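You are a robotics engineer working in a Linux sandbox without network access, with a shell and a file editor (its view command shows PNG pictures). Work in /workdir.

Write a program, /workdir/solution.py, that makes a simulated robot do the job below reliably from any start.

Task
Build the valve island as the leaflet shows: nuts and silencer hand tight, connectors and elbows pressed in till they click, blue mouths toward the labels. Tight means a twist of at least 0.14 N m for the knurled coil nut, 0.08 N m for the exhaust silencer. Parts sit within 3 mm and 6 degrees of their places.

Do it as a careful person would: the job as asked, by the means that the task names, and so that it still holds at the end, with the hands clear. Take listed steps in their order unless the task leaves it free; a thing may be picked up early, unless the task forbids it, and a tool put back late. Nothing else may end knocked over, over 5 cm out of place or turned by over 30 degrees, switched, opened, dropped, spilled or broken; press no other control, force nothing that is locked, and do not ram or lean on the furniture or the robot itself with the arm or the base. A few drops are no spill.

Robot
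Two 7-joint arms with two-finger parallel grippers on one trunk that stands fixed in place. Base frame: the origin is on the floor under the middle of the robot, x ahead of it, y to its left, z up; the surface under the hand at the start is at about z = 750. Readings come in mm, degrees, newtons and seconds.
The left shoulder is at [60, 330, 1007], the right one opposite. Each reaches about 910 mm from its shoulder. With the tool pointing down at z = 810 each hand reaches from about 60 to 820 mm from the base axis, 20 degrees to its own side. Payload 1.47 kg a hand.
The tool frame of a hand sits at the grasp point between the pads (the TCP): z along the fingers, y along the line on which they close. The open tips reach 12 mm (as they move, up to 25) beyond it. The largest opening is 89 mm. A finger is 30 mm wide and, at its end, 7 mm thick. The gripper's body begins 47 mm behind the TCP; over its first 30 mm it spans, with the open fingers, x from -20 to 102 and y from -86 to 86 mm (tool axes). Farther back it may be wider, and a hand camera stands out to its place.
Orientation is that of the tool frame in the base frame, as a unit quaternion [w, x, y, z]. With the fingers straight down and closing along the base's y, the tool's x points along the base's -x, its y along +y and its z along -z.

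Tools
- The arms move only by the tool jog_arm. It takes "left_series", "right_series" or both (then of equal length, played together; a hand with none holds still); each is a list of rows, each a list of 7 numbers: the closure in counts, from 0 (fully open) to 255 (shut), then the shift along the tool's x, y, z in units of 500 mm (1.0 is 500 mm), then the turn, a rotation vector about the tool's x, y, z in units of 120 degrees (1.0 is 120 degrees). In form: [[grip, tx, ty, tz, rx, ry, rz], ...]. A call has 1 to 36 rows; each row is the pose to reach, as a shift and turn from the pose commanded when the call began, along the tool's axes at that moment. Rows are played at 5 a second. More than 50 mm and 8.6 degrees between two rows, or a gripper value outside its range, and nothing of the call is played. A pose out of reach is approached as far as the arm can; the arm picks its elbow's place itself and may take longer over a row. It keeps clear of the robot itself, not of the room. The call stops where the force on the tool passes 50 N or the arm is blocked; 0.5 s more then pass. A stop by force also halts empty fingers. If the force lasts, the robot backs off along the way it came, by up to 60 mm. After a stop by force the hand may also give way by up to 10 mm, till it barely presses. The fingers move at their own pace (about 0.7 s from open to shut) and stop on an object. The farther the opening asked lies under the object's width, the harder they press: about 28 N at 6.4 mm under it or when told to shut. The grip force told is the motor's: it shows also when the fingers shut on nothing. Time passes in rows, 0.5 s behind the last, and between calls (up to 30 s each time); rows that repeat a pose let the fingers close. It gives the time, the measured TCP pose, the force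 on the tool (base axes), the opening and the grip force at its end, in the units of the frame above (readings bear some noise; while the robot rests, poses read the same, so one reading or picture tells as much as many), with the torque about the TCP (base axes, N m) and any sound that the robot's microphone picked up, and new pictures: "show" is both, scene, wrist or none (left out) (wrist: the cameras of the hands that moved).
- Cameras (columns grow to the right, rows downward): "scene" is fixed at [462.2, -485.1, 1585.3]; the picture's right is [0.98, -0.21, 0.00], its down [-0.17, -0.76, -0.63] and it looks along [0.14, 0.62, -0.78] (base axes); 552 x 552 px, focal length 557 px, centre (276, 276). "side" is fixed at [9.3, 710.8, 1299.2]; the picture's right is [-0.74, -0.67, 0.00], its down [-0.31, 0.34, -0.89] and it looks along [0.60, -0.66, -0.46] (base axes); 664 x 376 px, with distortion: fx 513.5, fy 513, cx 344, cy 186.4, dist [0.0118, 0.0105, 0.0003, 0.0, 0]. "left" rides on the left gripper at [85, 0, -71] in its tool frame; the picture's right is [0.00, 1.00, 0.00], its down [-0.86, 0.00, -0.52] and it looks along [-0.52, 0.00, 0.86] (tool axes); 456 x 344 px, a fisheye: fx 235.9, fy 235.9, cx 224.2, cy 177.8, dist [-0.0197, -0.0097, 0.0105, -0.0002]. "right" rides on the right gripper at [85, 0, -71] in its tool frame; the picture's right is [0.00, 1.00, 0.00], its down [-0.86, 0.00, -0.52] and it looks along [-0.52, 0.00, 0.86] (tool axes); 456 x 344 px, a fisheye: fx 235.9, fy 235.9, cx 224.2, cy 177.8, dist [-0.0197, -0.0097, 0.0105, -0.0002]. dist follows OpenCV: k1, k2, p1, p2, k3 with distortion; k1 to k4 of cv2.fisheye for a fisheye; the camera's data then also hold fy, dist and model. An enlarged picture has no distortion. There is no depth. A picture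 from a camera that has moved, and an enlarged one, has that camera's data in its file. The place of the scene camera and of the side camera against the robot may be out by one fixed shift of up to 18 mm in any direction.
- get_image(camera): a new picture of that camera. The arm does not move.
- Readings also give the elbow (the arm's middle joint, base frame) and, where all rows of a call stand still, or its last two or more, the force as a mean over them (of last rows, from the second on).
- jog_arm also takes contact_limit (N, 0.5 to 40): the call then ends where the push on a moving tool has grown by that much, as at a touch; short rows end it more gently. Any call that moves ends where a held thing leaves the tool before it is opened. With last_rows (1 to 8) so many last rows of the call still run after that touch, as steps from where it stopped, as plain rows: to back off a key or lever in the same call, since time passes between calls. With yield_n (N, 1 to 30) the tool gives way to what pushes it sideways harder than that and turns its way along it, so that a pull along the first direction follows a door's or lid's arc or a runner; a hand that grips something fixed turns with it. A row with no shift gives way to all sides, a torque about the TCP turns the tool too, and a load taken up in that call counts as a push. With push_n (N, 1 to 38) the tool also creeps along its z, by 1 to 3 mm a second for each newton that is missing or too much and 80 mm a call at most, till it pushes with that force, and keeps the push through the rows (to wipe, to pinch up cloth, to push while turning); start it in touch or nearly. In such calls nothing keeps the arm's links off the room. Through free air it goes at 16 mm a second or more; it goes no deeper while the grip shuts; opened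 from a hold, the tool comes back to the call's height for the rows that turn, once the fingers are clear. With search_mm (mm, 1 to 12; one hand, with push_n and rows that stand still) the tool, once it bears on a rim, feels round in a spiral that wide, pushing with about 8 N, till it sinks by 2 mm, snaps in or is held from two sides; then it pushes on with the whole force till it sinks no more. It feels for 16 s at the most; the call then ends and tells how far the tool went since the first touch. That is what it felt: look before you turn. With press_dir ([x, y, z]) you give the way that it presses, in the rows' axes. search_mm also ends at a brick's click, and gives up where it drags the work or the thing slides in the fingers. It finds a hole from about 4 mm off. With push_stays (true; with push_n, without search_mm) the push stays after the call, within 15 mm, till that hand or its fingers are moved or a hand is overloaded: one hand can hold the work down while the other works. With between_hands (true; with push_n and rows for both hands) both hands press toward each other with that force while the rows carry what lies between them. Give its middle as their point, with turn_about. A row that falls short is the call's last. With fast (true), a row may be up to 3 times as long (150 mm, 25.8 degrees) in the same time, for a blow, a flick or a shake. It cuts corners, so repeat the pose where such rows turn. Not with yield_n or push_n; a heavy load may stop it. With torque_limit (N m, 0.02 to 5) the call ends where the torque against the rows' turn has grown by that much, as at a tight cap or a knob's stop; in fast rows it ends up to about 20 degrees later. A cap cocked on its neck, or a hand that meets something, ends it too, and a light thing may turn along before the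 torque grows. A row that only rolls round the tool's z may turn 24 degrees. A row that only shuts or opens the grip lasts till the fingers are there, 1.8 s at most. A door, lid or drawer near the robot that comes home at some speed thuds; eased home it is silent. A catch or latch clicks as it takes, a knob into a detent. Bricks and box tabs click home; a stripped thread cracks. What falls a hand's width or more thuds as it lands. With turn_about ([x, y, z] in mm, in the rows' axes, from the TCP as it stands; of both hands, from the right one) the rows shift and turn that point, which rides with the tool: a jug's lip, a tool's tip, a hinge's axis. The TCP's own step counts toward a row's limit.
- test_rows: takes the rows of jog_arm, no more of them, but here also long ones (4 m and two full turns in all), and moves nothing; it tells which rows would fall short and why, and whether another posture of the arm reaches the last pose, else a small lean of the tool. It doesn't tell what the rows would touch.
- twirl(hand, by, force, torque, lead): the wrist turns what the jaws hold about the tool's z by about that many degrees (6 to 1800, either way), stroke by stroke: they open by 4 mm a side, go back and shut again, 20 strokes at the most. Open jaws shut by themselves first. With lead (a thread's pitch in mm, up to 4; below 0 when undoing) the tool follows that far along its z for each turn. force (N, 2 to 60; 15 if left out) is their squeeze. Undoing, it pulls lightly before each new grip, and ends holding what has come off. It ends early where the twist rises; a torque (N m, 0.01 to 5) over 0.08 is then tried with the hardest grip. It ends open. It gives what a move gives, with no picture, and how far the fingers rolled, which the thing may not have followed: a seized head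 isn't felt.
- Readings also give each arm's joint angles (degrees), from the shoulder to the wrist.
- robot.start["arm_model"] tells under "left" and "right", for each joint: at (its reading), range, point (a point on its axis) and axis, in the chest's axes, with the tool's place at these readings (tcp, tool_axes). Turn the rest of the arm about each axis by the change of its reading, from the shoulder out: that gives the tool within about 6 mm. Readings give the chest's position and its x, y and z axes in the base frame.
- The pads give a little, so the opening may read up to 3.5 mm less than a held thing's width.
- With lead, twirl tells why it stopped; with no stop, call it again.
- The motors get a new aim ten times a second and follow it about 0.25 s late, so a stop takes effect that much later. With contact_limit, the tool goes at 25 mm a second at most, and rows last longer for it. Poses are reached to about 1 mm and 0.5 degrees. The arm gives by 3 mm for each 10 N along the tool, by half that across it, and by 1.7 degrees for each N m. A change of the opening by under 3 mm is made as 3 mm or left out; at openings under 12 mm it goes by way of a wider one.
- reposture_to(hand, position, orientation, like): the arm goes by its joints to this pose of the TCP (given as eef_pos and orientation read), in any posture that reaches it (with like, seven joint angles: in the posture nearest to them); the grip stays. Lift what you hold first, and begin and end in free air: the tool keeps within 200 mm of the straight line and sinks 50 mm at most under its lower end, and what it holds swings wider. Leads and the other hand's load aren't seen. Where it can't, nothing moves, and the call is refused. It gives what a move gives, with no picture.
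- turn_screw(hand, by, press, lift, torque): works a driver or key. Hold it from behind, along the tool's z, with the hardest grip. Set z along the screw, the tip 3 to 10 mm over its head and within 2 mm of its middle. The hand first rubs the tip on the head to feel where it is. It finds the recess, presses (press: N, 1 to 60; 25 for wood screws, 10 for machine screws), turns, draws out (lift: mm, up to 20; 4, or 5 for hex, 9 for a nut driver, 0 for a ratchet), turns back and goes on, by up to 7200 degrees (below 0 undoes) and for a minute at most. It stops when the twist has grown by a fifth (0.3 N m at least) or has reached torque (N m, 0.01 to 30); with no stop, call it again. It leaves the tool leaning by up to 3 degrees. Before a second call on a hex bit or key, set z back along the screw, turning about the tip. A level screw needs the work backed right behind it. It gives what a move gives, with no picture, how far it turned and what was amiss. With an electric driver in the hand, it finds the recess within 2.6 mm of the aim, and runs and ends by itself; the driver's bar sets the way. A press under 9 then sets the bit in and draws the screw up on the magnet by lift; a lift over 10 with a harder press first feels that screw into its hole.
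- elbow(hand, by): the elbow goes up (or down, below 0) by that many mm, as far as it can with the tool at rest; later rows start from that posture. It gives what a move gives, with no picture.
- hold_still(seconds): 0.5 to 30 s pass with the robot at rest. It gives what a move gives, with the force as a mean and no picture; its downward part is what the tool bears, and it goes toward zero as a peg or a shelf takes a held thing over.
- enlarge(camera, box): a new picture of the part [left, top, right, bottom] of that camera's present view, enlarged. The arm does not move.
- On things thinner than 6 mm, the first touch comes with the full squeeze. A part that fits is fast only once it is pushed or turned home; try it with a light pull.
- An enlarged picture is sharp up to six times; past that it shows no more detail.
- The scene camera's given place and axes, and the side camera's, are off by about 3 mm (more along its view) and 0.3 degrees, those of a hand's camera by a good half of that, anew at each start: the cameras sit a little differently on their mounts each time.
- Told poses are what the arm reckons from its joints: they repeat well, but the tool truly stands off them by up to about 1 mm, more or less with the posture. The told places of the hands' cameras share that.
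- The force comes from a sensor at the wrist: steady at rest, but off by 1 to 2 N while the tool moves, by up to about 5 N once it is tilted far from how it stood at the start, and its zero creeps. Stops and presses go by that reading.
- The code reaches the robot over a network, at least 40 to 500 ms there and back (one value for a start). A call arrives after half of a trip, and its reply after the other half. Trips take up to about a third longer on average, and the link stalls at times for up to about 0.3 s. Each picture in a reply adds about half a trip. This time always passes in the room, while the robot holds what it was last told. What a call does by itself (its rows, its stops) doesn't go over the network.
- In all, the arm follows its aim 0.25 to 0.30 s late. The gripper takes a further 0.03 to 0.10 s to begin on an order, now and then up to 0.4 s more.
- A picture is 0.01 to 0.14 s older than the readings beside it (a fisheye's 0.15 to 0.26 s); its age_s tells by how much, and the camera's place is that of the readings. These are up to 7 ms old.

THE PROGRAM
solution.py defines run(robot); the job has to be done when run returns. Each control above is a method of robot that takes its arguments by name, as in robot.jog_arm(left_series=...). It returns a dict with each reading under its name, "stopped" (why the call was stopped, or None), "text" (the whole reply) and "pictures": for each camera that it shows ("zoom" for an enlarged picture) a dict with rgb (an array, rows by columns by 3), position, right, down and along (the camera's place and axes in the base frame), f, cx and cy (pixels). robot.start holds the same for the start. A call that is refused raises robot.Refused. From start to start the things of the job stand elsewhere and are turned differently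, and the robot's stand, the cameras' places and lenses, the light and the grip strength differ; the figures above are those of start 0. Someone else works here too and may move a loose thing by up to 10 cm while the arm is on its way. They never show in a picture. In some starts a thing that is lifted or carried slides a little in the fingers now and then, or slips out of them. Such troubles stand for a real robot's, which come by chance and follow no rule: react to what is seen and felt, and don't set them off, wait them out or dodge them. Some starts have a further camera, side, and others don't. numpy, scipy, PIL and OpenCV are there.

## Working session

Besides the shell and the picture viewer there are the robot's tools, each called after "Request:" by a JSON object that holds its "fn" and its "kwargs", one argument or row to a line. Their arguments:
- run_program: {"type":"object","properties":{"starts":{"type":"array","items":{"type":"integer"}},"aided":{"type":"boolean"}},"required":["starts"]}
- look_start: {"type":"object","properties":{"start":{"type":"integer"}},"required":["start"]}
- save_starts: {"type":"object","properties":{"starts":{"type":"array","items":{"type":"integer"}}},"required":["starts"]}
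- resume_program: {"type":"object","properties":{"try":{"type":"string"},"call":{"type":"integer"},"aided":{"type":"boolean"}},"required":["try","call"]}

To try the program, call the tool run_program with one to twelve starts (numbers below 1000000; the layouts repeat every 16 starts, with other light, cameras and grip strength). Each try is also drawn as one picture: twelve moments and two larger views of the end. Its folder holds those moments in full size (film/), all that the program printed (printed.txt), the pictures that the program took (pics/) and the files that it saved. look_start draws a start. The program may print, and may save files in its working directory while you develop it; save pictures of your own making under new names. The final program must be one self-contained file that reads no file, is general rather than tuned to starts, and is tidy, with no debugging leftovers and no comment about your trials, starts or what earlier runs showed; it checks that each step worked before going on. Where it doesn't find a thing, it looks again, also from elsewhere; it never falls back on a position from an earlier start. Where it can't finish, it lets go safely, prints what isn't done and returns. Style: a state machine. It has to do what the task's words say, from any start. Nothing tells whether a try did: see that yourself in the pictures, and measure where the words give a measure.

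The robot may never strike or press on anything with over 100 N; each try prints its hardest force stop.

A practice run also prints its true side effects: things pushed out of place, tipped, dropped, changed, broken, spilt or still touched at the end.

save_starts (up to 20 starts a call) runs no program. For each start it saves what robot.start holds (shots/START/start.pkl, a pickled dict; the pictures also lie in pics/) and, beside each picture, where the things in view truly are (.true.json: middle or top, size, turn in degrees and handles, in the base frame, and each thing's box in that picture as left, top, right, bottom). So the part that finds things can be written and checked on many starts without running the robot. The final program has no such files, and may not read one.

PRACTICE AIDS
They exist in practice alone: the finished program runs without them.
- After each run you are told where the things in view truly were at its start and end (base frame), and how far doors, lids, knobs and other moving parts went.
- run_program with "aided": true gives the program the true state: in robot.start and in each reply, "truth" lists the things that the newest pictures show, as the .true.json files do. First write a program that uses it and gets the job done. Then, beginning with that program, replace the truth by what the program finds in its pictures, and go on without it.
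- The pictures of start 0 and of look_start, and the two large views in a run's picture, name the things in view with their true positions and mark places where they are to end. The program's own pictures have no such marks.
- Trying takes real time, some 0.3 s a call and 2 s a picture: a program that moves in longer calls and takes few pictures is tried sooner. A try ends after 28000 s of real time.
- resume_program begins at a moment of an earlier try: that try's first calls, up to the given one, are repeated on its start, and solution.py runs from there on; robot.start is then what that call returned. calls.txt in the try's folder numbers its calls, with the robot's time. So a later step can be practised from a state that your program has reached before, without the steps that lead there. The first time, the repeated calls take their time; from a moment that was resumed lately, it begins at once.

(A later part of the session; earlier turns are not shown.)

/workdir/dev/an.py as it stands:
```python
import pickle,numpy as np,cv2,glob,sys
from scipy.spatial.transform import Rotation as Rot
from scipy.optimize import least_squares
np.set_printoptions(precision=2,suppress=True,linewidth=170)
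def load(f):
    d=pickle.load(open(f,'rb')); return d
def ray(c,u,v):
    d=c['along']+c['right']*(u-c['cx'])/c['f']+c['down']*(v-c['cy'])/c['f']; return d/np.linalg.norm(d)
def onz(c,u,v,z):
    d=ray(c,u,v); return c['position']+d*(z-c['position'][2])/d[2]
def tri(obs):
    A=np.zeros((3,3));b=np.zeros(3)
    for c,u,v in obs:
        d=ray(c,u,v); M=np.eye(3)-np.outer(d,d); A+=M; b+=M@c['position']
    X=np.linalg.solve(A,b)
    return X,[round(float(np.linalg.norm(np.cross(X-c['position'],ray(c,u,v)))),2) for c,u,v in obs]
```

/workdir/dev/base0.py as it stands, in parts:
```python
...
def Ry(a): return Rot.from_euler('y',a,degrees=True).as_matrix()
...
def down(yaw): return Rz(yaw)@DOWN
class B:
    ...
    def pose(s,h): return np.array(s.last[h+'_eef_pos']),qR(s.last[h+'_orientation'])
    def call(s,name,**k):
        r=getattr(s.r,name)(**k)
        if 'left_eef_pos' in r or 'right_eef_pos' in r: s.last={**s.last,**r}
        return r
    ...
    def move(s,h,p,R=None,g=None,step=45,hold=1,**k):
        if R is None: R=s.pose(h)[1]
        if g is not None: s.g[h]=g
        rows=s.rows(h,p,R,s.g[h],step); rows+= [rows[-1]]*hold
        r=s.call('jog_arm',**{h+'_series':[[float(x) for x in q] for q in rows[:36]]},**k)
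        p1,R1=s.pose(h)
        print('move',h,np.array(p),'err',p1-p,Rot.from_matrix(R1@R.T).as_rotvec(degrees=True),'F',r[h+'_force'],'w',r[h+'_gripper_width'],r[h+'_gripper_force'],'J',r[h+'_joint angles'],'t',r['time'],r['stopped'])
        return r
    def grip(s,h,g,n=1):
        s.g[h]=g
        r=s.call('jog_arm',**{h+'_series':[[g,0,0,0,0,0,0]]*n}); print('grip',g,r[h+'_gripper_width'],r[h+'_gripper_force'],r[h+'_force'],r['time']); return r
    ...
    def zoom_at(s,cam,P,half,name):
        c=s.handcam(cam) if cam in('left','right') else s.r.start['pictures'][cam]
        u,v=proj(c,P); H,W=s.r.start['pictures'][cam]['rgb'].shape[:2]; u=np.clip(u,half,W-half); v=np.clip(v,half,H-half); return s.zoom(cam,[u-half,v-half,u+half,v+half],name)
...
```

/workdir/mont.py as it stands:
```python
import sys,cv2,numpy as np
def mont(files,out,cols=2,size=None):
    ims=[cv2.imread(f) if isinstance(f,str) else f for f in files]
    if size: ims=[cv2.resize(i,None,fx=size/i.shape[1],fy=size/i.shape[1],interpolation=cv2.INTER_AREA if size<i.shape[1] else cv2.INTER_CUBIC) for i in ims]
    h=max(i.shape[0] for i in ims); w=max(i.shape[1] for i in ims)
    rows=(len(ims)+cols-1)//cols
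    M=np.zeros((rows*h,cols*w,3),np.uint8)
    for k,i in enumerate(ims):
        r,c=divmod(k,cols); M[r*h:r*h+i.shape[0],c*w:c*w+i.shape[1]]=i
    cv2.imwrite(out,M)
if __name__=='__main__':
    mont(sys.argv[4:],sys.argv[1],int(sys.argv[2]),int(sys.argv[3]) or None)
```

View /workdir/tmp/a.png

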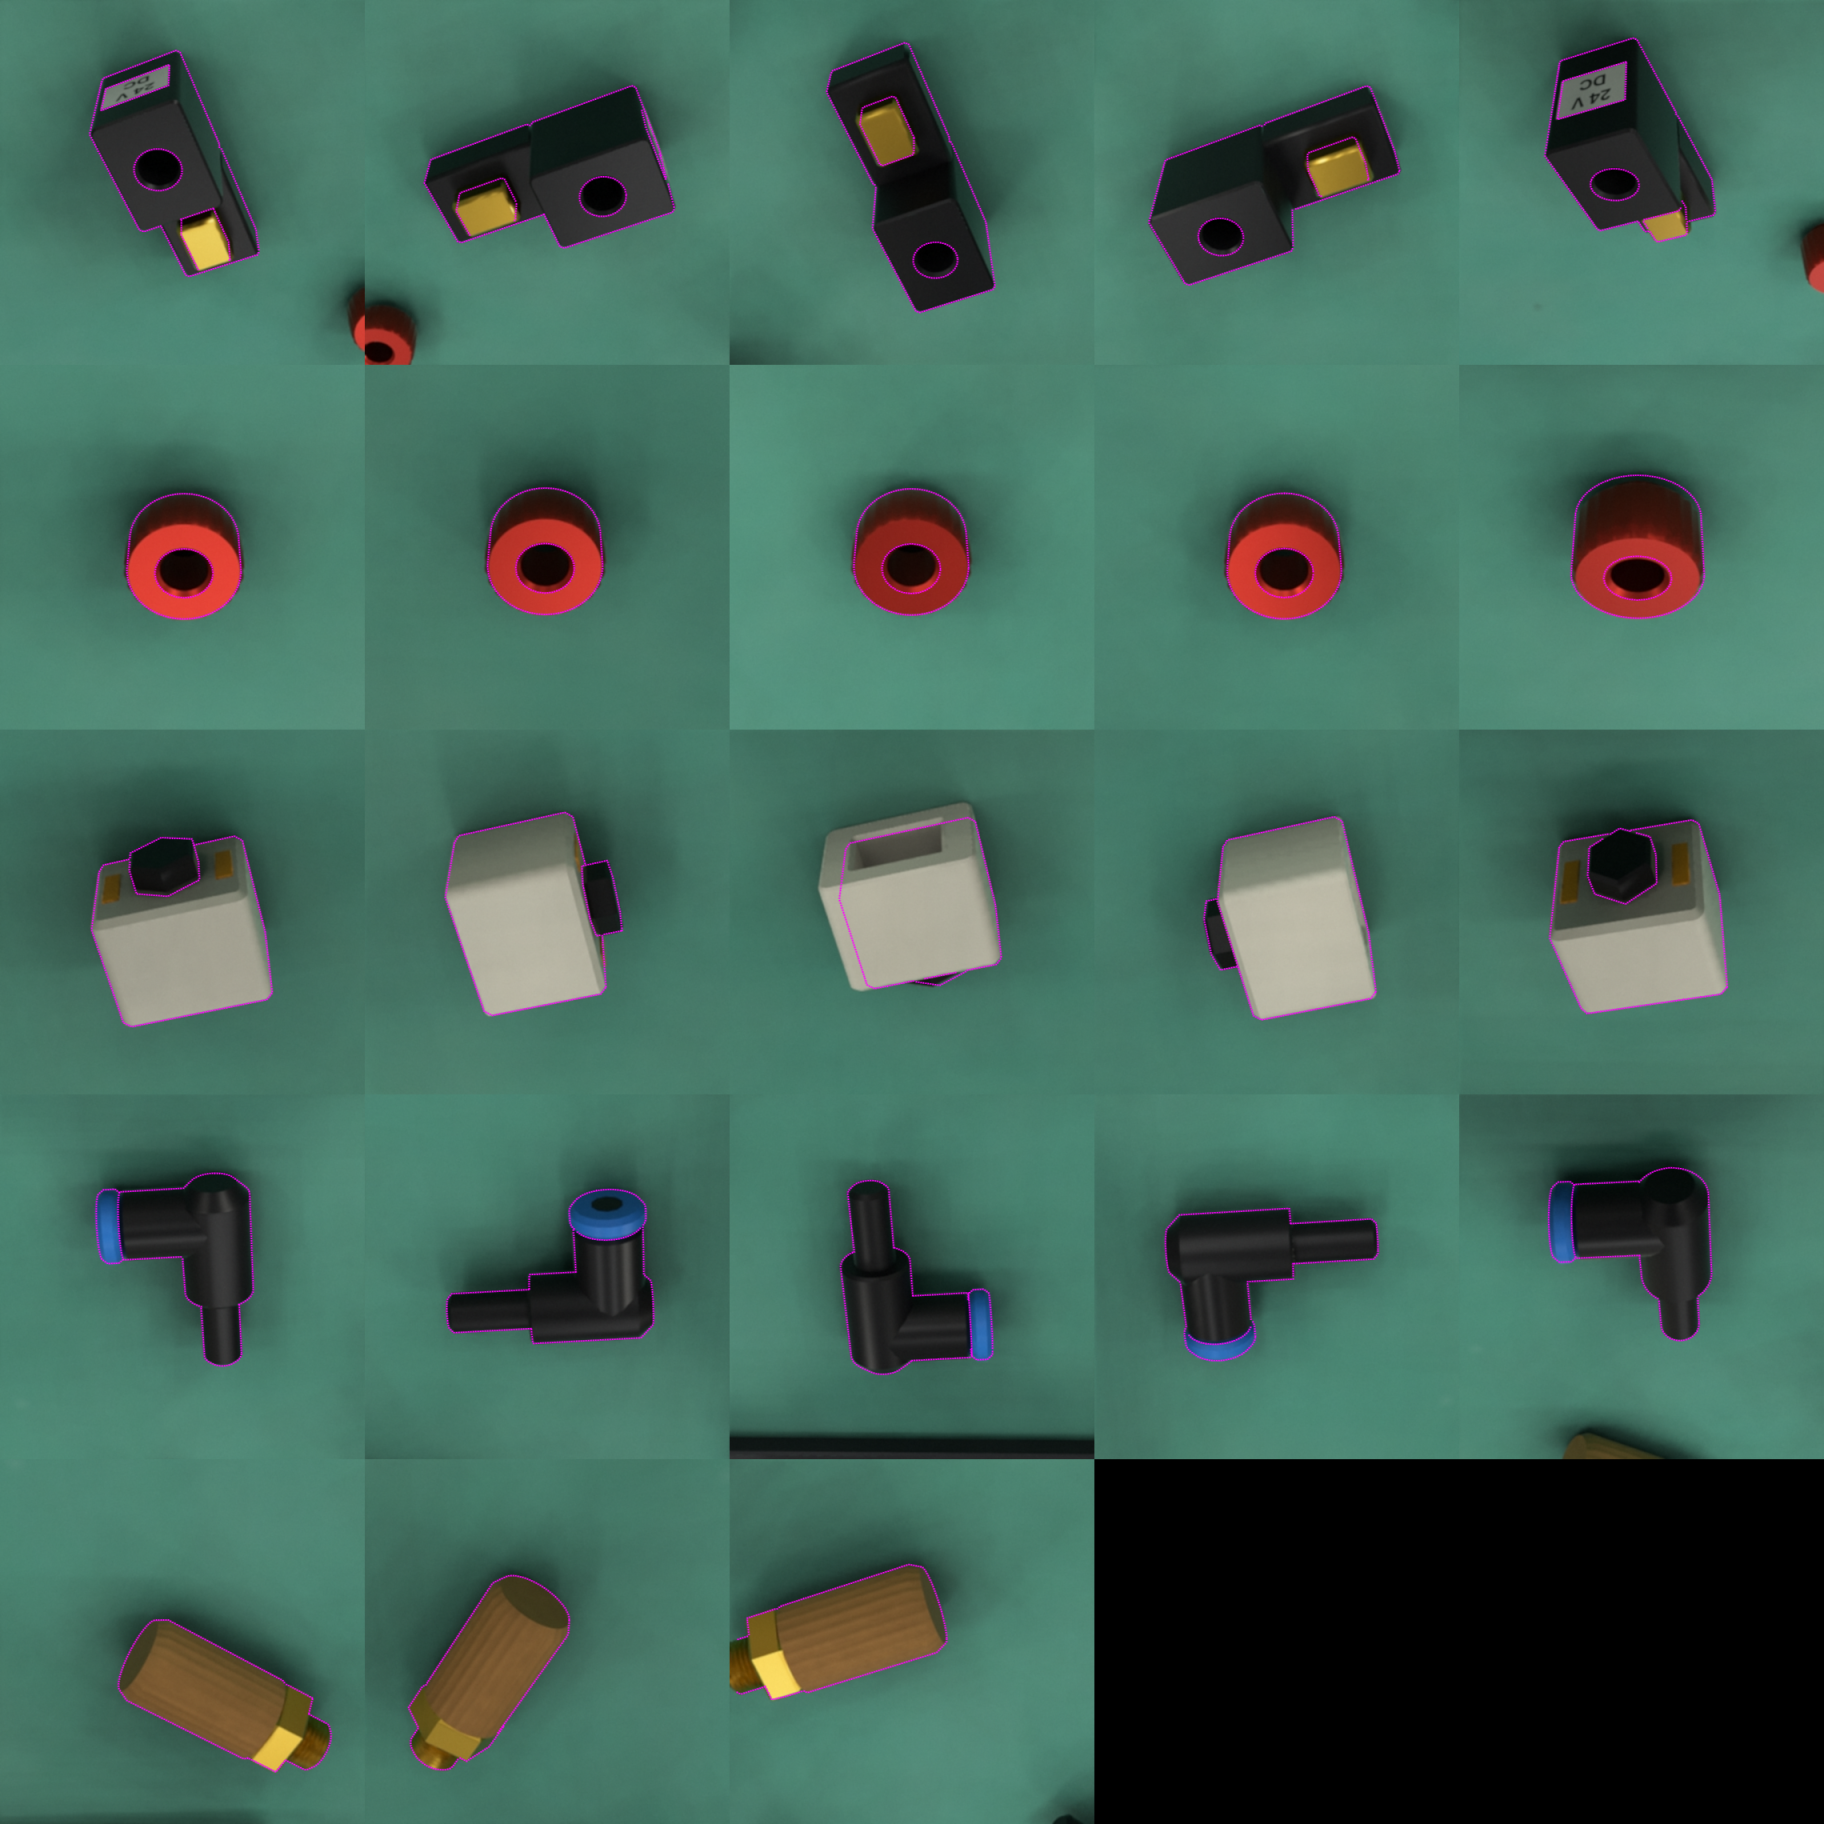

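```bash
cd /workdir; grep "^move" runs/004_start6/printed.txt | sed 's/err.*J/J/' | head -40; cat > dev/k1.py <<'EOF'
from an import *
import re
st=pickle.load(open('/workdir/shots/6/start.pkl','rb'))
def fk(m,q):
    R=np.eye(3);t=np.zeros(3);J=[]
    for i in range(7):
        a=np.array(m['axis'][i]);a/=np.linalg.norm(a);p=np.array(m['point'][i])
        J.append((R@a,R@p+t))
        Ri=Rot.from_rotvec(a*(q[i]-m['at'][i]),degrees=True).as_matrix()
        t=t+R@(p-Ri@p);R=R@Ri
    P=R@m['tcp']+t
    return P+st['chest position'],R@np.array(m['tool_axes']).T,np.array([np.r_[np.cross(a,P-p),a] for a,p in J]).T
for run,h in(('004','left'),('005','right')):
  m=st['arm_model'][h]
  for f in sorted(glob.glob(f'/workdir/runs/{run}_start6/*.pkl'))[::4]:
    s=load(f)['state']; p,R,J=fk(m,s[h+'_joint angles']); q=s[h+'_orientation']
    print(h,p-s[h+'_eef_pos'],Rot.from_matrix(R@Rot.from_quat([*q[1:],q[0]]).as_matrix().T).as_rotvec(degrees=True))
EOF
cd dev; python3 k1.py
```

```text
move right [ 400 -400 1050] J [29.9, -31.8, -32.2, 127.5, -16.4, 80.5, -175.6] t 2.6 None
move left [450 200 950] J [55.3, -12.2, -35.0, 130.4, -8.1, 60.0, -154.8] t 4.2 None
move left [478.57 321.   865.18] J [74.2, -3.7, -72.8, 136.3, -4.8, 44.7, -175.1] t 6.2 None
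move left [380.57 180.   856.18] J [71.5, -17.2, -47.1, 149.4, -18.3, 44.1, -141.1] t 9.3 None
move left [386.57  82.   861.18] J [80.9, -2.9, -43.5, 138.3, -2.9, 44.0, -140.7] t 12.3 None
move left [655.57 147.   857.18] J [39.6, 39.6, -30.7, 84.7, 21.9, 61.6, -175.6] t 16.0 None
move left [531.23 130.   892.3 ] J [51.4, 14.2, -30.0, 114.3, 8.3, 53.4, -162.6] t 18.8 None
move left [531.23  30.   892.3 ] J [55.5, 23.0, -26.4, 102.2, 12.0, 57.6, -155.7] t 21.8 None
move left [497.   302.57 865.18] J [48.0, 3.0, -44.7, 132.2, 3.3, 45.9, -88.8] t 26.5 None
move left [399.   161.57 856.18] J [62.5, -8.8, -36.2, 145.0, -8.1, 42.4, -57.4] t 29.5 None
move left [405.    63.57 861.18] J [67.5, 2.7, -29.9, 133.0, 1.6, 44.7, -53.5] t 32.4 None
move left [674.   128.57 857.18] J [37.8, 44.3, -29.2, 76.6, 22.4, 64.9, -83.8] t 36.2 None
move left [560.   101.23 892.3 ] J [52.5, 22.2, -31.6, 104.5, 13.8, 57.0, -75.0] t 39.3 None
move left [560.     1.23 892.3 ] J [56.3, 31.7, -28.9, 90.5, 16.5, 62.1, -66.6] t 42.2 None
move left [515.43 321.   865.18] J [59.1, 9.9, -59.1, 128.4, 11.7, 47.1, -7.6] t 46.8 None
move left [417.43 180.   856.18] J [70.2, -8.3, -47.4, 143.3, -9.1, 42.7, 29.7] t 49.9 None
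move left [423.43  82.   861.18] J [75.1, 4.3, -41.0, 132.0, 3.9, 45.0, 31.5] t 52.8 None
move left [692.43 147.   857.18] J [37.6, 48.8, -34.5, 70.8, 27.3, 68.4, 2.6] t 56.6 None
move left [588.77 130.   892.3 ] J [56.0, 28.3, -41.7, 99.7, 21.1, 60.1, 7.1] t 59.4 None
move left [588.77  30.   892.3 ] J [59.1, 36.1, -39.1, 87.5, 24.6, 64.8, 15.0] t 62.3 None
move left [497.   339.43 865.18] J [77.3, 12.1, -79.6, 131.9, 16.0, 47.2, 76.7] t 67.0 None
move left [399.   198.43 856.18] J [131.7, 27.7, -110.5, 146.2, 34.9, 49.5, 84.7] t 70.0 None
move left [405.   100.43 861.18] J [124.6, 26.2, -93.4, 135.5, 34.4, 51.7, 97.8] t 72.9 None
move left [674.   165.43 857.18] J [50.1, 51.8, -54.1, 78.6, 42.3, 70.7, 82.9] t 76.7 None
move left [560.   158.77 892.3 ] J [76.9, 33.2, -67.6, 108.4, 34.7, 62.2, 85.4] t 79.5 None
move left [560.    58.77 892.3 ] J [76.8, 38.3, -61.2, 97.9, 36.9, 66.0, 94.9] t 83.2 None
move left [450 200 950] J [88.9, -24.4, -64.0, 129.4, -24.4, 64.3, 38.5] t 88.6 None
move left [450 200 950] J [103.4, -43.9, -70.6, 127.8, -42.7, 74.8, -37.3] t 91.8 None
move left [450 200 950] J [112.6, -62.5, -69.4, 125.4, -56.1, 89.1, -117.0] t 95.0 None
move left [581.58 321.   864.  ] J [115.5, -68.9, -88.5, 108.0, -69.4, 85.0, -137.1] t 96.8 None
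left [-0.32  0.25 -0.12] [ 0.07  0.01 -0.06]
left [ 0.02 -0.03  0.22] [ 0.01 -0.01 -0.  ]
left [-0.45  0.37 -0.21] [ 0.02  0.06 -0.09]
left [-0.17  0.02  0.02] [ 0.01  0.05 -0.04]
left [-0.24  0.08  0.36] [ 0.07  0.03 -0.01]
left [-0.    0.45 -0.17] [-0.03  0.01  0.1 ]
right [0.01 0.02 0.1 ] [-0.08 -0.04 -0.03]
right [-0.12  0.22  0.54] [ 0.09 -0.01  0.08]
right [-0.12  0.22  0.54] [ 0.09 -0.01  0.08]
right [ 0.06 -0.31 -0.32] [-0.06 -0.03 -0.02]
right [ 0.06 -0.31 -0.32] [-0.06  0.09 -0.02]
right [-0.25 -0.18 -0.54] [ 0.01  0.   -0.09]
```

```bash
cd /workdir; cat >> dev/base0.py <<'EOF'
def Rq(R):
    q=Rot.from_matrix(R).as_quat(); return [float(q[3]),float(q[0]),float(q[1]),float(q[2])]
def short(r,h):
    t=[l for l in r['text'].split('\n') if not l.startswith(('left_','right_','chest','time'))]
    print('   t',r['time'],r[h+'_eef_pos'],r[h+'_orientation'],'F',r[h+'_force'],'M',r[h+'_wrist_torque'],'w',r[h+'_gripper_width'],r[h+'_gripper_force'],'J',r[h+'_joint angles'],'|',r['stopped'],'|',t)
def rep(b,h,p,R,like=None):
    k={} if like is None else {'like':[float(x) for x in like]}
    r=b.call('reposture_to',hand=h,position=[float(x) for x in p],orientation=Rq(R),**k); print('rep',p); short(r,h); return r
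def jog(b,h,rows,**k):
    r=b.call('jog_arm',**{h+'_series':[[float(x) for x in q] for q in rows]},**k); short(r,h); return r
EOF
cat > dev/e4.py <<'EOF'
def run(robot):
    b=B(robot); h='left'
    rep(b,'right',[300,-450,1000],down(0),[-20,-30,0,130,0,70,150])
    rep(b,h,[330,300,900],down(180),[5,-30,0,130,0,70,0])
    for i in range(4): short(b.call('hold_still',seconds=.5),h)
    print('zero rows')
    for i in range(3): jog(b,h,[[0,0,0,0,0,0,0]])
    print('0.2 mm steps')
    for i in range(6): jog(b,h,[[0,.2/500,0,0,0,0,0]])
    print('0.5 mm steps back')
    for i in range(4): jog(b,h,[[0,-.5/500,0,0,0,0,0]]*2)
    print('big')
    jog(b,h,[[0,0,0,40/500,0,0,0],[0,0,0,80/500,0,0,0]])
    for i in range(4): short(b.call('hold_still',seconds=.5),h)
    for g in (0,130,190,250):
        b.grip(h,g,2)
        print('touch',g)
        z=b.pose(h)[0][2]; d=z-(785 if g else 772)
        jog(b,h,[[g,0,0,d/500,0,0,0]]*2)
        jog(b,h,[[g,0,0,k*1/500,0,0,0] for k in range(1,17)],contact_limit=3)
        short(b.call('hold_still',seconds=.5),h)
        jog(b,h,[[g,0,0,0,0,0,0]]*2)
        jog(b,h,[[g,0,0,-1/500,0,0,0]]*2)
        jog(b,h,[[g,0,0,-30/500,0,0,0]]*2)
    b.g[h]=0
    b.move(h,[330,300,950],down(180))
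    rep(b,h,[500,100,950],down(0),[30,0,0,110,0,70,-150])
    rep(b,h,[500,400,950],down(-60),[0,0,0,110,0,70,120])
    rep(b,h,[500,400,950],down(-60),[-40,0,40,110,0,70,120])
    r=b.call('elbow',hand=h,by=30); short(r,h)
    # side views of the right hand with the left camera
    rep(b,h,[420,330,1000],down(0),[0,0,0,110,0,70,-170])
    rep(b,'right',[480,-130,950],down(0),[30,0,0,110,0,70,-150])
    Rl=down(-90)@Ry(-59)
    cam=np.array([480,130,1010]); rep(b,h,cam-Rl@[85,0,-71],Rl)
    for yaw in (0,-90):
        b.move('right',[480,-130,950],down(yaw))
        for g in (0,190):
            b.grip('right',g,2); b.call('hold_still',seconds=.5)
            b.zoom_at(h,b.pose('right')[0]+[0,0,15],55,f'gs_{yaw}_{g}')
        b.zoom_at(h,b.pose('right')[0]+[0,0,100],130,f'gw_{yaw}')
EOF
cat dev/base0.py dev/e4.py > solution.py
```

```text
(no output)
```

Request:
{"fn": "run_program", "kwargs": {
  "starts": [6],
  "aided": true
}}

```text
start 6: the program ran to its end; ended at 116 s after 76 calls; force stops 0; side effects: none; picture: runs/007_start6/film.png
truly, at the start (base frame, mm): valve coil middle [707.0, 233.0, 765.0], turned 31.0 degrees; valve coil middle [398.0, 377.0, 765.0], turned 133.0 degrees; valve coil middle [654.0, 416.0, 765.0], turned -92.0 degrees; valve coil middle [497.0, 321.0, 765.0], turned -67.0 degrees; knurled coil nut middle [396.0, 8.0, 756.0], turned 139.0 degrees; knurled coil nut middle [399.0, 180.0, 756.0], turned -107.0 degrees; knurled coil nut middle [647.0, 355.0, 756.0], turned 106.0 degrees; knurled coil nut middle [546.0, 381.0, 756.0], turned -36.0 degrees; coil connector middle [732.0, 27.0, 761.0], turned -96.0 degrees; coil connector middle [405.0, 82.0, 761.0], turned 114.0 degrees; coil connector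 middle [737.0, -258.0, 761.0], turned 137.0 degrees; coil connector middle [745.0, -82.0, 761.0], turned 171.0 degrees; air elbow middle [674.0, 147.0, 757.0], turned 94.0 degrees; air elbow middle [495.0, -176.0, 757.0], turned -135.0 degrees; air elbow middle [438.0, -249.0, 757.0], turned -2.0 degrees; air elbow middle [607.0, -147.0, 757.0], turned -162.0 degrees
truly, at the end (base frame, mm): valve coil middle [707.0, 233.0, 765.0], turned 31.0 degrees; valve coil middle [398.0, 377.0, 765.0], turned 133.0 degrees; valve coil middle [654.0, 416.0, 765.0], turned -92.0 degrees; valve coil middle [497.0, 321.0, 765.0], turned -67.0 degrees; knurled coil nut middle [396.0, 8.0, 756.0], turned 139.0 degrees; knurled coil nut middle [399.0, 180.0, 756.0], turned -107.0 degrees; knurled coil nut middle [647.0, 355.0, 756.0], turned 106.0 degrees; knurled coil nut middle [546.0, 381.0, 756.0], turned -36.0 degrees; coil connector middle [732.0, 27.0, 761.0], turned -96.0 degrees; coil connector middle [405.0, 82.0, 761.0], turned 114.0 degrees; coil connector middle [737.0, -258.0, 761.0], turned 137.0 degrees; coil connector middle [745.0, -82.0, 761.0], turned 171.0 degrees; air elbow middle [674.0, 147.0, 757.0], turned 94.0 degrees; air elbow middle [495.0, -176.0, 757.0], turned -135.0 degrees; air elbow middle [438.0, -249.0, 757.0], turned -2.0 degrees; air elbow middle [607.0, -147.0, 757.0], turned -162.0 degrees
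: [180.0, -180.0]"]
   t 67.4 [329.5, 300.0, 775.9] [0.001, 1.0, 0.0, 0.0] F [0.2, 0.0, -0.2] M [0.0, 0.03, 0.0] w 1.8 0.1 J [-23.6, -15.1, 35.5, 168.4, 20.9, 25.4, -8.0] | None | ["left joints allow a turn about the tool's z of: [180.0, -180.0]"]
   t 68.4 [328.5, 300.1, 805.8] [0.001, 1.0, 0.0, 0.0] F [0.1, 0.0, -0.4] M [-0.01, 0.03, 0.0] w 1.8 0.0 J [-21.1, -23.7, 32.7, 167.6, 22.6, 34.8, -9.5] | None | ["left joints allow a turn about the tool's z of: [230.0, -210.0]"]
move left [330 300 950] err [ 0.2 -0.7  0.3] [ 0.34 -0.11  0.11] F [0.2, -0.3, -0.3] w 88.9 0.2 J [-21.0, -44.0, 24.0, 153.5, 17.3, 68.7, -9.6] t 70.0 None
rep [500, 100, 950]
   t 73.6 [500.1, 99.8, 949.0] [-0.002, 0.001, 1.0, 0.001] F [-0.4, -0.2, -0.8] M [0.03, -0.04, -0.02] w 88.9 0.0 J [24.9, 6.2, 2.9, 112.5, -0.4, 61.6, -152.2] | None | []
rep [500, 400, 950]
   t 79.6 [500.3, 400.5, 949.9] [0.001, 0.5, 0.866, 0.0] F [0.0, 0.0, -0.2] M [0.0, 0.01, 0.0] w 88.9 0.1 J [5.6, -3.7, -14.5, 123.9, -1.0, 59.5, 111.6] | None | []
rep [500, 400, 950]
   t 81.3 [499.7, 399.8, 950.3] [0.002, 0.501, 0.866, 0.0] F [0.1, 0.1, -0.5] M [-0.01, 0.02, 0.01] w 88.9 0.1 J [-38.8, -4.2, 29.1, 123.9, 2.5, 59.6, 108.8] | None | []
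   t 82.2 [499.6, 399.9, 950.2] [0.002, 0.501, 0.866, 0.0] F [0.1, 0.2, -0.4] M [-0.02, 0.02, 0.0] w 88.9 0.0 J [-38.7, -4.2, 29.0, 123.9, 2.5, 59.6, 108.8] | None | ['left hand out of reach, approached as far as the arm can: row 1']
rep [420, 330, 1000]
   t 88.5 [420.6, 329.9, 1000.3] [0.0, 0.001, 1.0, -0.001] F [0.2, 0.0, -0.2] M [0.0, 0.04, 0.01] w 88.9 0.1 J [27.1, -24.6, -23.4, 133.2, -10.0, 69.8, -171.0] | None | []
rep [480, -130, 950]
   t 95.1 [480.3, -129.6, 950.2] [-0.002, 0.003, 1.0, 0.0] F [-0.1, 0.4, -0.1] M [-0.06, -0.01, -0.01] w 88.9 0.1 J [18.6, 0.4, 6.9, 119.3, 0.0, 60.5, -154.3] | None | []
rep [ 480.     25.36 1046.29]
   t 100.6 [479.6, 25.3, 1046.0] [0.349, 0.615, 0.615, -0.349] F [0.4, -0.4, -0.4] M [-0.02, 0.07, -0.06] w 88.9 0.3 J [19.9, -4.4, -2.8, 125.0, 68.9, 61.4, 69.5] | None | []
move right [ 480 -130  950] err [ 0.1  0.  -0.3] [ 0.   -0.11 -0.23] F [-0.2, 0.3, 0.3] w 88.9 0.1 J [18.6, 0.1, 6.9, 119.8, -0.1, 59.9, -154.3] t 101.6 None
grip 0 88.9 0.1 [-0.2, 0.2, 0.2] 102.6
grip 190 22.4 0.2 [-0.3, 0.3, 0.0] 105.3
move right [ 480 -130  950] err [ 0.1  0.1 -0.3] [-0.16 -0.    0.08] F [-0.2, 0.1, 0.3] w 22.4 0.1 J [18.4, 0.3, 7.1, 119.6, -0.1, 60.2, -64.5] t 109.9 None
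grip 0 88.5 0.1 [-0.2, 0.1, 0.3] 111.5
grip 190 22.4 0.0 [-0.1, 0.0, 0.2] 114.6
```

```bash
cd /workdir; R=$(ls -d runs/*|tail -1); cut -c1-330 $R/printed.txt
```

```text
rep [300, -450, 1000]
   t 6.3 [299.6, -450.3, 999.8] [0.002, -0.002, 1.0, 0.002] F [0.1, 0.1, 0.2] M [-0.01, 0.01, 0.0] w 88.9 0.1 J [-39.1, -43.1, 9.5, 147.1, 6.9, 75.7, 146.0] | None | []
rep [330, 300, 900]
   t 9.9 [329.8, 299.7, 899.4] [0.0, 1.0, 0.001, -0.001] F [0.2, 0.3, -0.1] M [-0.06, 0.02, 0.0] w 88.9 0.2 J [-22.1, -40.6, 28.1, 159.6, 20.9, 59.3, -11.0] | None | []
   t 11.0 [330.1, 300.2, 899.8] [0.0, 1.0, 0.0, -0.001] F [0.2, 0.0, -0.1] M [-0.01, 0.03, 0.0] w 88.9 0.0 J [-22.1, -40.5, 27.9, 159.6, 20.8, 59.3, -11.2] | None | []
   t 12.1 [330.1, 300.2, 899.8] [0.0, 1.0, 0.0, -0.001] F [0.2, 0.1, -0.2] M [-0.01, 0.03, -0.01] w 88.9 0.1 J [-22.1, -40.6, 27.9, 159.6, 20.8, 59.3, -11.2] | None | []
   t 13.2 [330.1, 300.2, 899.8] [0.0, 1.0, 0.0, -0.001] F [0.2, -0.1, -0.1] M [0.01, 0.03, 0.0] w 88.9 0.0 J [-22.1, -40.6, 27.9, 159.6, 20.8, 59.3, -11.2] | None | []
   t 14.3 [330.1, 300.2, 899.8] [0.0, 1.0, 0.0, -0.001] F [0.2, 0.0, -0.1] M [0.0, 0.03, -0.01] w 88.9 0.0 J [-22.1, -40.6, 27.9, 159.6, 20.8, 59.3, -11.2] | None | []
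zero rows
   t 15.1 [330.1, 300.2, 899.8] [0.0, 1.0, 0.0, -0.001] F [0.3, 0.0, -0.2] M [-0.01, 0.04, -0.01] w 88.9 0.0 J [-22.1, -40.6, 27.9, 159.6, 20.8, 59.3, -11.2] | None | ["left joints allow a turn about the tool's z of: [240.0, -230.0]"]
   t 15.9 [330.1, 300.2, 899.8] [0.0, 1.0, 0.0, -0.001] F [0.2, 0.0, -0.2] M [0.0, 0.03, 0.0] w 88.9 0.0 J [-22.1, -40.6, 27.9, 159.6, 20.8, 59.3, -11.2] | None | ["left joints allow a turn about the tool's z of: [240.0, -230.0]"]
   t 16.7 [330.1, 300.2, 899.8] [0.0, 1.0, 0.0, -0.001] F [0.2, 0.0, -0.2] M [0.0, 0.03, 0.0] w 88.9 0.1 J [-22.1, -40.6, 27.9, 159.6, 20.8, 59.3, -11.2] | None | ["left joints allow a turn about the tool's z of: [240.0, -230.0]"]
0.2 mm steps
   t 17.5 [330.1, 300.2, 899.8] [0.0, 1.0, 0.0, -0.001] F [0.1, 0.0, -0.2] M [0.0, 0.02, -0.01] w 88.9 0.0 J [-22.1, -40.6, 27.9, 159.6, 20.8, 59.3, -11.2] | None | ["left joints allow a turn about the tool's z of: [240.0, -230.0]"]
   t 18.3 [330.1, 300.2, 899.8] [0.0, 1.0, 0.0, -0.001] F [0.2, 0.0, -0.2] M [0.0, 0.02, -0.01] w 88.9 0.1 J [-22.1, -40.6, 27.9, 159.6, 20.8, 59.3, -11.2] | None | ["left joints allow a turn about the tool's z of: [240.0, -230.0]"]
   t 19.1 [331.0, 299.8, 899.8] [0.0, 1.0, 0.0, -0.001] F [0.0, 0.0, -0.1] M [0.0, 0.01, -0.01] w 88.9 0.1 J [-22.1, -40.3, 28.1, 159.4, 20.8, 59.2, -11.0] | None | ["left joints allow a turn about the tool's z of: [240.0, -230.0]"]
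   t 19.9 [331.0, 299.8, 899.7] [0.0, 1.0, 0.0, -0.001] F [0.0, 0.0, -0.2] M [0.0, 0.0, -0.01] w 88.9 0.0 J [-22.1, -40.3, 28.1, 159.4, 20.8, 59.2, -11.1] | None | ["left joints allow a turn about the tool's z of: [240.0, -230.0]"]
   t 20.8 [331.0, 299.8, 899.8] [0.0, 1.0, 0.0, -0.001] F [0.1, 0.0, -0.1] M [-0.01, 0.02, 0.0] w 88.9 0.3 J [-22.1, -40.3, 28.1, 159.4, 20.8, 59.2, -11.1] | None | ["left joints allow a turn about the tool's z of: [240.0, -230.0]"]
   t 21.6 [331.0, 299.8, 899.8] [0.0, 1.0, 0.0, -0.001] F [0.1, 0.0, -0.1] M [-0.01, 0.02, -0.01] w 88.9 0.0 J [-22.1, -40.3, 28.1, 159.4, 20.8, 59.2, -11.1] | None | ["left joints allow a turn about the tool's z of: [240.0, -230.0]"]
0.5 mm steps back
   t 22.6 [331.0, 299.8, 899.8] [0.0, 1.0, 0.0, -0.001] F [0.0, 0.0, -0.1] M [0.0, 0.0, -0.01] w 88.9 0.1 J [-22.1, -40.3, 28.1, 159.4, 20.8, 59.2, -11.1] | None | ["left joints allow a turn about the tool's z of: [240.0, -230.0]"]
   t 23.6 [330.0, 300.5, 899.7] [0.0, 1.0, 0.0, -0.001] F [0.2, -0.1, -0.2] M [0.0, 0.04, 0.0] w 88.9 0.0 J [-22.1, -40.6, 27.9, 159.6, 20.8, 59.3, -11.2] | None | ["left joints allow a turn about the tool's z of: [240.0, -230.0]"]
   t 24.6 [330.1, 300.5, 899.8] [0.0, 1.0, 0.0, -0.001] F [0.1, 0.0, -0.1] M [0.0, 0.02, -0.01] w 88.9 0.0 J [-22.1, -40.5, 27.9, 159.6, 20.8, 59.3, -11.2] | None | ["left joints allow a turn about the tool's z of: [240.0, -230.0]"]
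   t 25.6 [329.4, 299.6, 899.8] [0.0, 1.0, 0.0, -0.001] F [0.1, -0.1, 0.0] M [0.02, 0.03, 0.0] w 88.9 0.0 J [-22.0, -40.7, 28.0, 159.7, 20.9, 59.4, -11.1] | None | ["left joints allow a turn about the tool's z of: [240.0, -230.0]"]
big
   t 26.6 [328.9, 300.0, 819.7] [0.001, 1.0, 0.0, -0.003] F [0.1, -0.2, -0.8] M [0.02, 0.02, 0.01] w 88.9 0.1 J [-22.1, -27.2, 33.2, 166.5, 23.4, 39.4, -10.5] | None | ["left joints allow a turn about the tool's z of: [230.0, -220.0]"]
   t 27.7 [328.8, 299.9, 819.9] [0.001, 1.0, 0.0, -0.001] F [0.0, -0.1, -0.3] M [0.01, 0.0, 0.0] w 88.9 0.1 J [-22.0, -27.4, 33.2, 166.7, 23.6, 39.2, -10.5] | None | []
   t 28.8 [328.8, 299.9, 819.9] [0.001, 1.0, 0.0, -0.001] F [-0.1, -0.1, -0.2] M [0.01, -0.02, 0.0] w 88.9 0.1 J [-22.0, -27.4, 33.2, 166.7, 23.6, 39.2, -10.5] | None | []
   t 29.9 [328.8, 299.9, 819.9] [0.001, 1.0, 0.0, -0.001] F [0.0, -0.1, -0.3] M [0.01, -0.01, 0.01] w 88.9 0.2 J [-22.0, -27.4, 33.2, 166.7, 23.6, 39.2, -10.5] | None | []
   t 31.0 [328.8, 299.9, 819.9] [0.001, 1.0, 0.0, -0.001] F [-0.1, -0.1, -0.2] M [0.02, -0.03, 0.0] w 88.9 0.0 J [-22.0, -27.4, 33.2, 166.7, 23.6, 39.2, -10.5] | None | []
grip 0 88.9 0.0 [0.0, -0.1, -0.2] 32.0
touch 0
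   t 33.0 [329.2, 300.1, 772.1] [0.001, 1.0, 0.0, -0.001] F [0.2, 0.1, -0.1] M [-0.01, 0.01, -0.01] w 88.9 0.1 J [-25.2, -14.1, 37.2, 168.4, 21.2, 24.5, -8.3] | None | ["left joints allow a turn about the tool's z of: [180.0, -160.0]"]
   t 36.0 [329.2, 300.0, 762.7] [0.001, 1.0, 0.0, 0.0] F [0.0, -0.2, -0.2] M [0.02, 0.01, 0.0] w 88.9 0.1 J [-26.5, -11.0, 38.2, 168.7, 19.4, 21.2, -7.0] | stopped in row 12 (left hand): the force on the tool changed by as much as was asked; the commanded pose now lies on the row's line, as far along as the tool got | ["left joi
   t 37.1 [329.2, 300.0, 762.7] [0.001, 1.0, 0.0, -0.001] F [0.0, -0.2, -0.1] M [0.04, 0.01, 0.0] w 88.9 0.0 J [-26.5, -11.0, 38.2, 168.6, 19.4, 21.2, -7.0] | None | []
   t 38.1 [329.2, 300.0, 762.7] [0.001, 1.0, 0.0, -0.001] F [0.1, -0.2, -0.2] M [0.03, 0.01, 0.0] w 88.9 0.0 J [-26.5, -11.0, 38.2, 168.6, 19.4, 21.2, -7.0] | None | ["left joints allow a turn about the tool's z of: [180.0, -170.0]"]
   t 39.1 [329.4, 300.2, 763.3] [0.001, 1.0, 0.0, 0.0] F [0.0, -0.2, 0.1] M [0.02, 0.01, 0.0] w 88.9 0.2 J [-26.3, -11.3, 38.0, 168.6, 19.6, 21.5, -7.2] | None | ["left joints allow a turn about the tool's z of: [180.0, -170.0]"]
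   t 40.1 [328.8, 300.1, 793.9] [0.001, 1.0, 0.0, 0.0] F [0.0, 0.0, -0.4] M [-0.01, 0.0, -0.01] w 88.9 0.1 J [-22.9, -20.6, 34.9, 167.9, 23.0, 31.3, -9.7] | None | ["left joints allow a turn about the tool's z of: [230.0, -190.0]"]
grip 130 43.8 0.1 [0.0, 0.1, -0.4] 41.5
touch 130
   t 42.5 [328.7, 299.8, 784.3] [0.001, 1.0, 0.0, -0.001] F [-0.1, -0.3, 0.0] M [0.04, -0.01, -0.01] w 43.8 0.1 J [-23.5, -17.8, 35.7, 168.2, 22.4, 28.3, -9.1] | None | ["left joints allow a turn about the tool's z of: [230.0, -180.0]"]
   t 45.6 [329.1, 299.9, 774.1] [0.001, 1.0, 0.0, 0.0] F [0.0, -0.2, -0.1] M [0.03, 0.0, 0.0] w 43.8 0.0 J [-24.6, -14.6, 36.6, 168.4, 21.3, 24.9, -8.3] | stopped in row 13 (left hand): the force on the tool changed by as much as was asked; the commanded pose now lies on the row's line, as far along as the tool got | ["left join
   t 46.7 [329.2, 299.9, 774.2] [0.001, 1.0, 0.0, 0.0] F [-0.1, -0.1, -0.2] M [0.02, -0.01, 0.0] w 43.8 0.1 J [-24.6, -14.7, 36.6, 168.4, 21.3, 25.0, -8.3] | None | []
   t 47.7 [329.2, 299.9, 774.2] [0.001, 1.0, 0.0, 0.0] F [-0.1, -0.2, -0.3] M [0.03, -0.01, 0.0] w 43.8 0.1 J [-24.6, -14.7, 36.6, 168.4, 21.3, 25.0, -8.3] | None | ["left joints allow a turn about the tool's z of: [180.0, -170.0]"]
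   t 48.8 [329.5, 300.0, 775.2] [0.001, 1.0, 0.0, 0.0] F [0.0, -0.3, -0.4] M [0.05, 0.0, 0.0] w 43.8 0.0 J [-24.4, -15.0, 36.5, 168.4, 21.4, 25.3, -8.4] | None | ["left joints allow a turn about the tool's z of: [180.0, -170.0]"]
   t 49.8 [329.4, 299.6, 805.0] [0.001, 1.0, 0.0, 0.0] F [-0.1, -0.2, -0.3] M [0.03, -0.01, 0.0] w 43.8 0.1 J [-21.9, -23.5, 33.7, 167.4, 23.1, 34.6, -9.8] | None | ["left joints allow a turn about the tool's z of: [230.0, -210.0]"]
grip 190 22.8 0.1 [-0.1, -0.2, -0.3] 51.0
touch 190
   t 52.0 [328.9, 299.2, 784.9] [0.001, 1.0, 0.0, -0.001] F [0.0, -0.1, -0.2] M [0.01, 0.0, 0.0] w 22.8 0.1 J [-23.0, -18.0, 35.3, 168.3, 22.3, 28.5, -8.9] | None | ["left joints allow a turn about the tool's z of: [230.0, -180.0]"]
   t 54.9 [329.5, 300.3, 775.5] [0.001, 1.0, 0.0, 0.0] F [0.1, -0.1, -0.1] M [0.02, 0.0, 0.0] w 22.8 0.0 J [-24.1, -15.0, 36.0, 168.4, 21.1, 25.3, -8.2] | stopped in row 12 (left hand): the force on the tool changed by as much as was asked; the commanded pose now lies on the row's line, as far along as the tool got | ["left join
   t 56.0 [329.5, 300.2, 775.5] [0.001, 1.0, 0.0, 0.0] F [0.0, 0.0, -0.2] M [0.01, 0.01, 0.0] w 22.8 0.0 J [-24.1, -15.0, 36.0, 168.4, 21.1, 25.3, -8.3] | None | []
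   t 57.0 [329.5, 300.2, 775.5] [0.001, 1.0, 0.0, 0.0] F [0.0, 0.0, -0.2] M [-0.01, 0.0, -0.01] w 22.8 0.1 J [-24.1, -15.0, 36.0, 168.4, 21.1, 25.3, -8.3] | None | ["left joints allow a turn about the tool's z of: [180.0, -170.0]"]
   t 58.0 [329.4, 300.4, 776.4] [0.001, 1.0, 0.0, 0.0] F [0.0, 0.1, -0.2] M [-0.01, 0.0, 0.0] w 22.8 0.0 J [-23.9, -15.3, 35.9, 168.4, 21.3, 25.7, -8.4] | None | ["left joints allow a turn about the tool's z of: [180.0, -170.0]"]
   t 59.0 [328.6, 300.0, 806.7] [0.001, 1.0, 0.0, 0.0] F [-0.1, 0.0, -0.5] M [-0.01, -0.01, -0.01] w 22.8 0.0 J [-21.4, -24.0, 33.1, 167.5, 22.9, 35.1, -9.7] | None | ["left joints allow a turn about the tool's z of: [230.0, -210.0]"]
grip 250 1.8 0.1 [-0.2, 0.0, -0.6] 60.2
touch 250
   t 61.3 [329.7, 299.6, 784.1] [0.001, 1.0, 0.0, 0.0] F [0.1, -0.1, -0.4] M [0.02, 0.01, -0.01] w 1.8 0.0 J [-22.9, -17.6, 34.9, 168.2, 21.8, 28.2, -8.7] | None | ["left joints allow a turn about the tool's z of: [230.0, -180.0]"]
   t 64.3 [329.4, 299.9, 774.9] [0.001, 1.0, 0.0, 0.0] F [0.2, 0.0, 0.0] M [-0.01, 0.03, 0.0] w 1.8 0.0 J [-23.7, -14.8, 35.6, 168.5, 20.8, 25.1, -8.0] | stopped in row 12 (left hand): the force on the tool changed by as much as was asked; the commanded pose now lies on the row's line, as far along as the tool got | ["left joint
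   t 65.4 [329.4, 299.9, 774.7] [0.001, 1.0, 0.0, 0.0] F [0.0, 0.0, 0.0] M [0.01, 0.0, 0.0] w 1.8 0.0 J [-23.7, -14.8, 35.6, 168.5, 20.8, 25.1, -7.9] | None | []
   t 66.4 [329.4, 299.9, 774.7] [0.001, 1.0, 0.0, 0.0] F [0.0, 0.0, 0.1] M [0.0, 0.01, 0.0] w 1.8 0.0 J [-23.7, -14.8, 35.6, 168.5, 20.8, 25.1, -7.9] | None | ["left joints allow a turn about the tool's z of: [180.0, -180.0]"]
   t 67.4 [329.5, 300.0, 775.9] [0.001, 1.0, 0.0, 0.0] F [0.2, 0.0, -0.2] M [0.0, 0.03, 0.0] w 1.8 0.1 J [-23.6, -15.1, 35.5, 168.4, 20.9, 25.4, -8.0] | None | ["left joints allow a turn about the tool's z of: [180.0, -180.0]"]
   t 68.4 [328.5, 300.1, 805.8] [0.001, 1.0, 0.0, 0.0] F [0.1, 0.0, -0.4] M [-0.01, 0.03, 0.0] w 1.8 0.0 J [-21.1, -23.7, 32.7, 167.6, 22.6, 34.8, -9.5] | None | ["left joints allow a turn about the tool's z of: [230.0, -210.0]"]
move left [330 300 950] err [ 0.2 -0.7  0.3] [ 0.34 -0.11  0.11] F [0.2, -0.3, -0.3] w 88.9 0.2 J [-21.0, -44.0, 24.0, 153.5, 17.3, 68.7, -9.6] t 70.0 None
rep [500, 100, 950]
   t 73.6 [500.1, 99.8, 949.0] [-0.002, 0.001, 1.0, 0.001] F [-0.4, -0.2, -0.8] M [0.03, -0.04, -0.02] w 88.9 0.0 J [24.9, 6.2, 2.9, 112.5, -0.4, 61.6, -152.2] | None | []
rep [500, 400, 950]
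   t 79.6 [500.3, 400.5, 949.9] [0.001, 0.5, 0.866, 0.0] F [0.0, 0.0, -0.2] M [0.0, 0.01, 0.0] w 88.9 0.1 J [5.6, -3.7, -14.5, 123.9, -1.0, 59.5, 111.6] | None | []
rep [500, 400, 950]
   t 81.3 [499.7, 399.8, 950.3] [0.002, 0.501, 0.866, 0.0] F [0.1, 0.1, -0.5] M [-0.01, 0.02, 0.01] w 88.9 0.1 J [-38.8, -4.2, 29.1, 123.9, 2.5, 59.6, 108.8] | None | []
   t 82.2 [499.6, 399.9, 950.2] [0.002, 0.501, 0.866, 0.0] F [0.1, 0.2, -0.4] M [-0.02, 0.02, 0.0] w 88.9 0.0 J [-38.7, -4.2, 29.0, 123.9, 2.5, 59.6, 108.8] | None | ['left hand out of reach, approached as far as the arm can: row 1']
rep [420, 330, 1000]
   t 88.5 [420.6, 329.9, 1000.3] [0.0, 0.001, 1.0, -0.001] F [0.2, 0.0, -0.2] M [0.0, 0.04, 0.01] w 88.9 0.1 J [27.1, -24.6, -23.4, 133.2, -10.0, 69.8, -171.0] | None | []
rep [480, -130, 950]
   t 95.1 [480.3, -129.6, 950.2] [-0.002, 0.003, 1.0, 0.0] F [-0.1, 0.4, -0.1] M [-0.06, -0.01, -0.01] w 88.9 0.1 J [18.6, 0.4, 6.9, 119.3, 0.0, 60.5, -154.3] | None | []
rep [ 480.     25.36 1046.29]
   t 100.6 [479.6, 25.3, 1046.0] [0.349, 0.615, 0.615, -0.349] F [0.4, -0.4, -0.4] M [-0.02, 0.07, -0.06] w 88.9 0.3 J [19.9, -4.4, -2.8, 125.0, 68.9, 61.4, 69.5] | None | []
move right [ 480 -130  950] err [ 0.1  0.  -0.3] [ 0.   -0.11 -0.23] F [-0.2, 0.3, 0.3] w 88.9 0.1 J [18.6, 0.1, 6.9, 119.8, -0.1, 59.9, -154.3] t 101.6 None
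grip 0 88.9 0.1 [-0.2, 0.2, 0.2] 102.6
grip 190 22.4 0.2 [-0.3, 0.3, 0.0] 105.3
move right [ 480 -130  950] err [ 0.1  0.1 -0.3] [-0.16 -0.    0.08] F [-0.2, 0.1, 0.3] w 22.4 0.1 J [18.4, 0.3, 7.1, 119.6, -0.1, 60.2, -64.5] t 109.9 None
grip 0 88.5 0.1 [-0.2, 0.1, 0.3] 111.5
grip 190 22.4 0.0 [-0.1, 0.0, 0.2] 114.6
```

```bash
cd /workdir; R=runs/007_start6; python3 mont.py tmp/a.png 3 640 $R/gs_0_0.png $R/gs_0_190.png $R/gw_0.png $R/gs_-90_0.png $R/gs_-90_190.png $R/gw_-90.png
cat > solution.py <<'EOF'
import time
def run(robot):
    t=time.time()
    robot.hold_still(seconds=10); print('hold 10',time.time()-t, time.ctime()); t=time.time()
    robot.jog_arm(left_series=[[0,0,0.002*k,0,0,0,0] for k in range(1,37)]); print('jog 7.7',time.time()-t); t=time.time()
    for i in range(3):
        robot.enlarge(camera='left',box=[100,100,200,200]); print('zoom',time.time()-t); t=time.time()
    robot.get_image(camera='left'); print('img',time.time()-t); t=time.time()
    robot.get_image(camera='scene'); print('img',time.time()-t); t=time.time()
    robot.test_rows(left_series=[[0,0,0.1,0,0,0,0]]); print('test',time.time()-t); t=time.time()
    robot.reposture_to(hand='left',position=[400,400,950],orientation=[0,1,0,0],like=[0,0,0,110,0,70,0]); print('rep',time.time()-t); t=time.time()
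    print(robot.hold_still(seconds=.5)['time'],time.time()-t,time.ctime())
EOF
```

```text
(no output)
```

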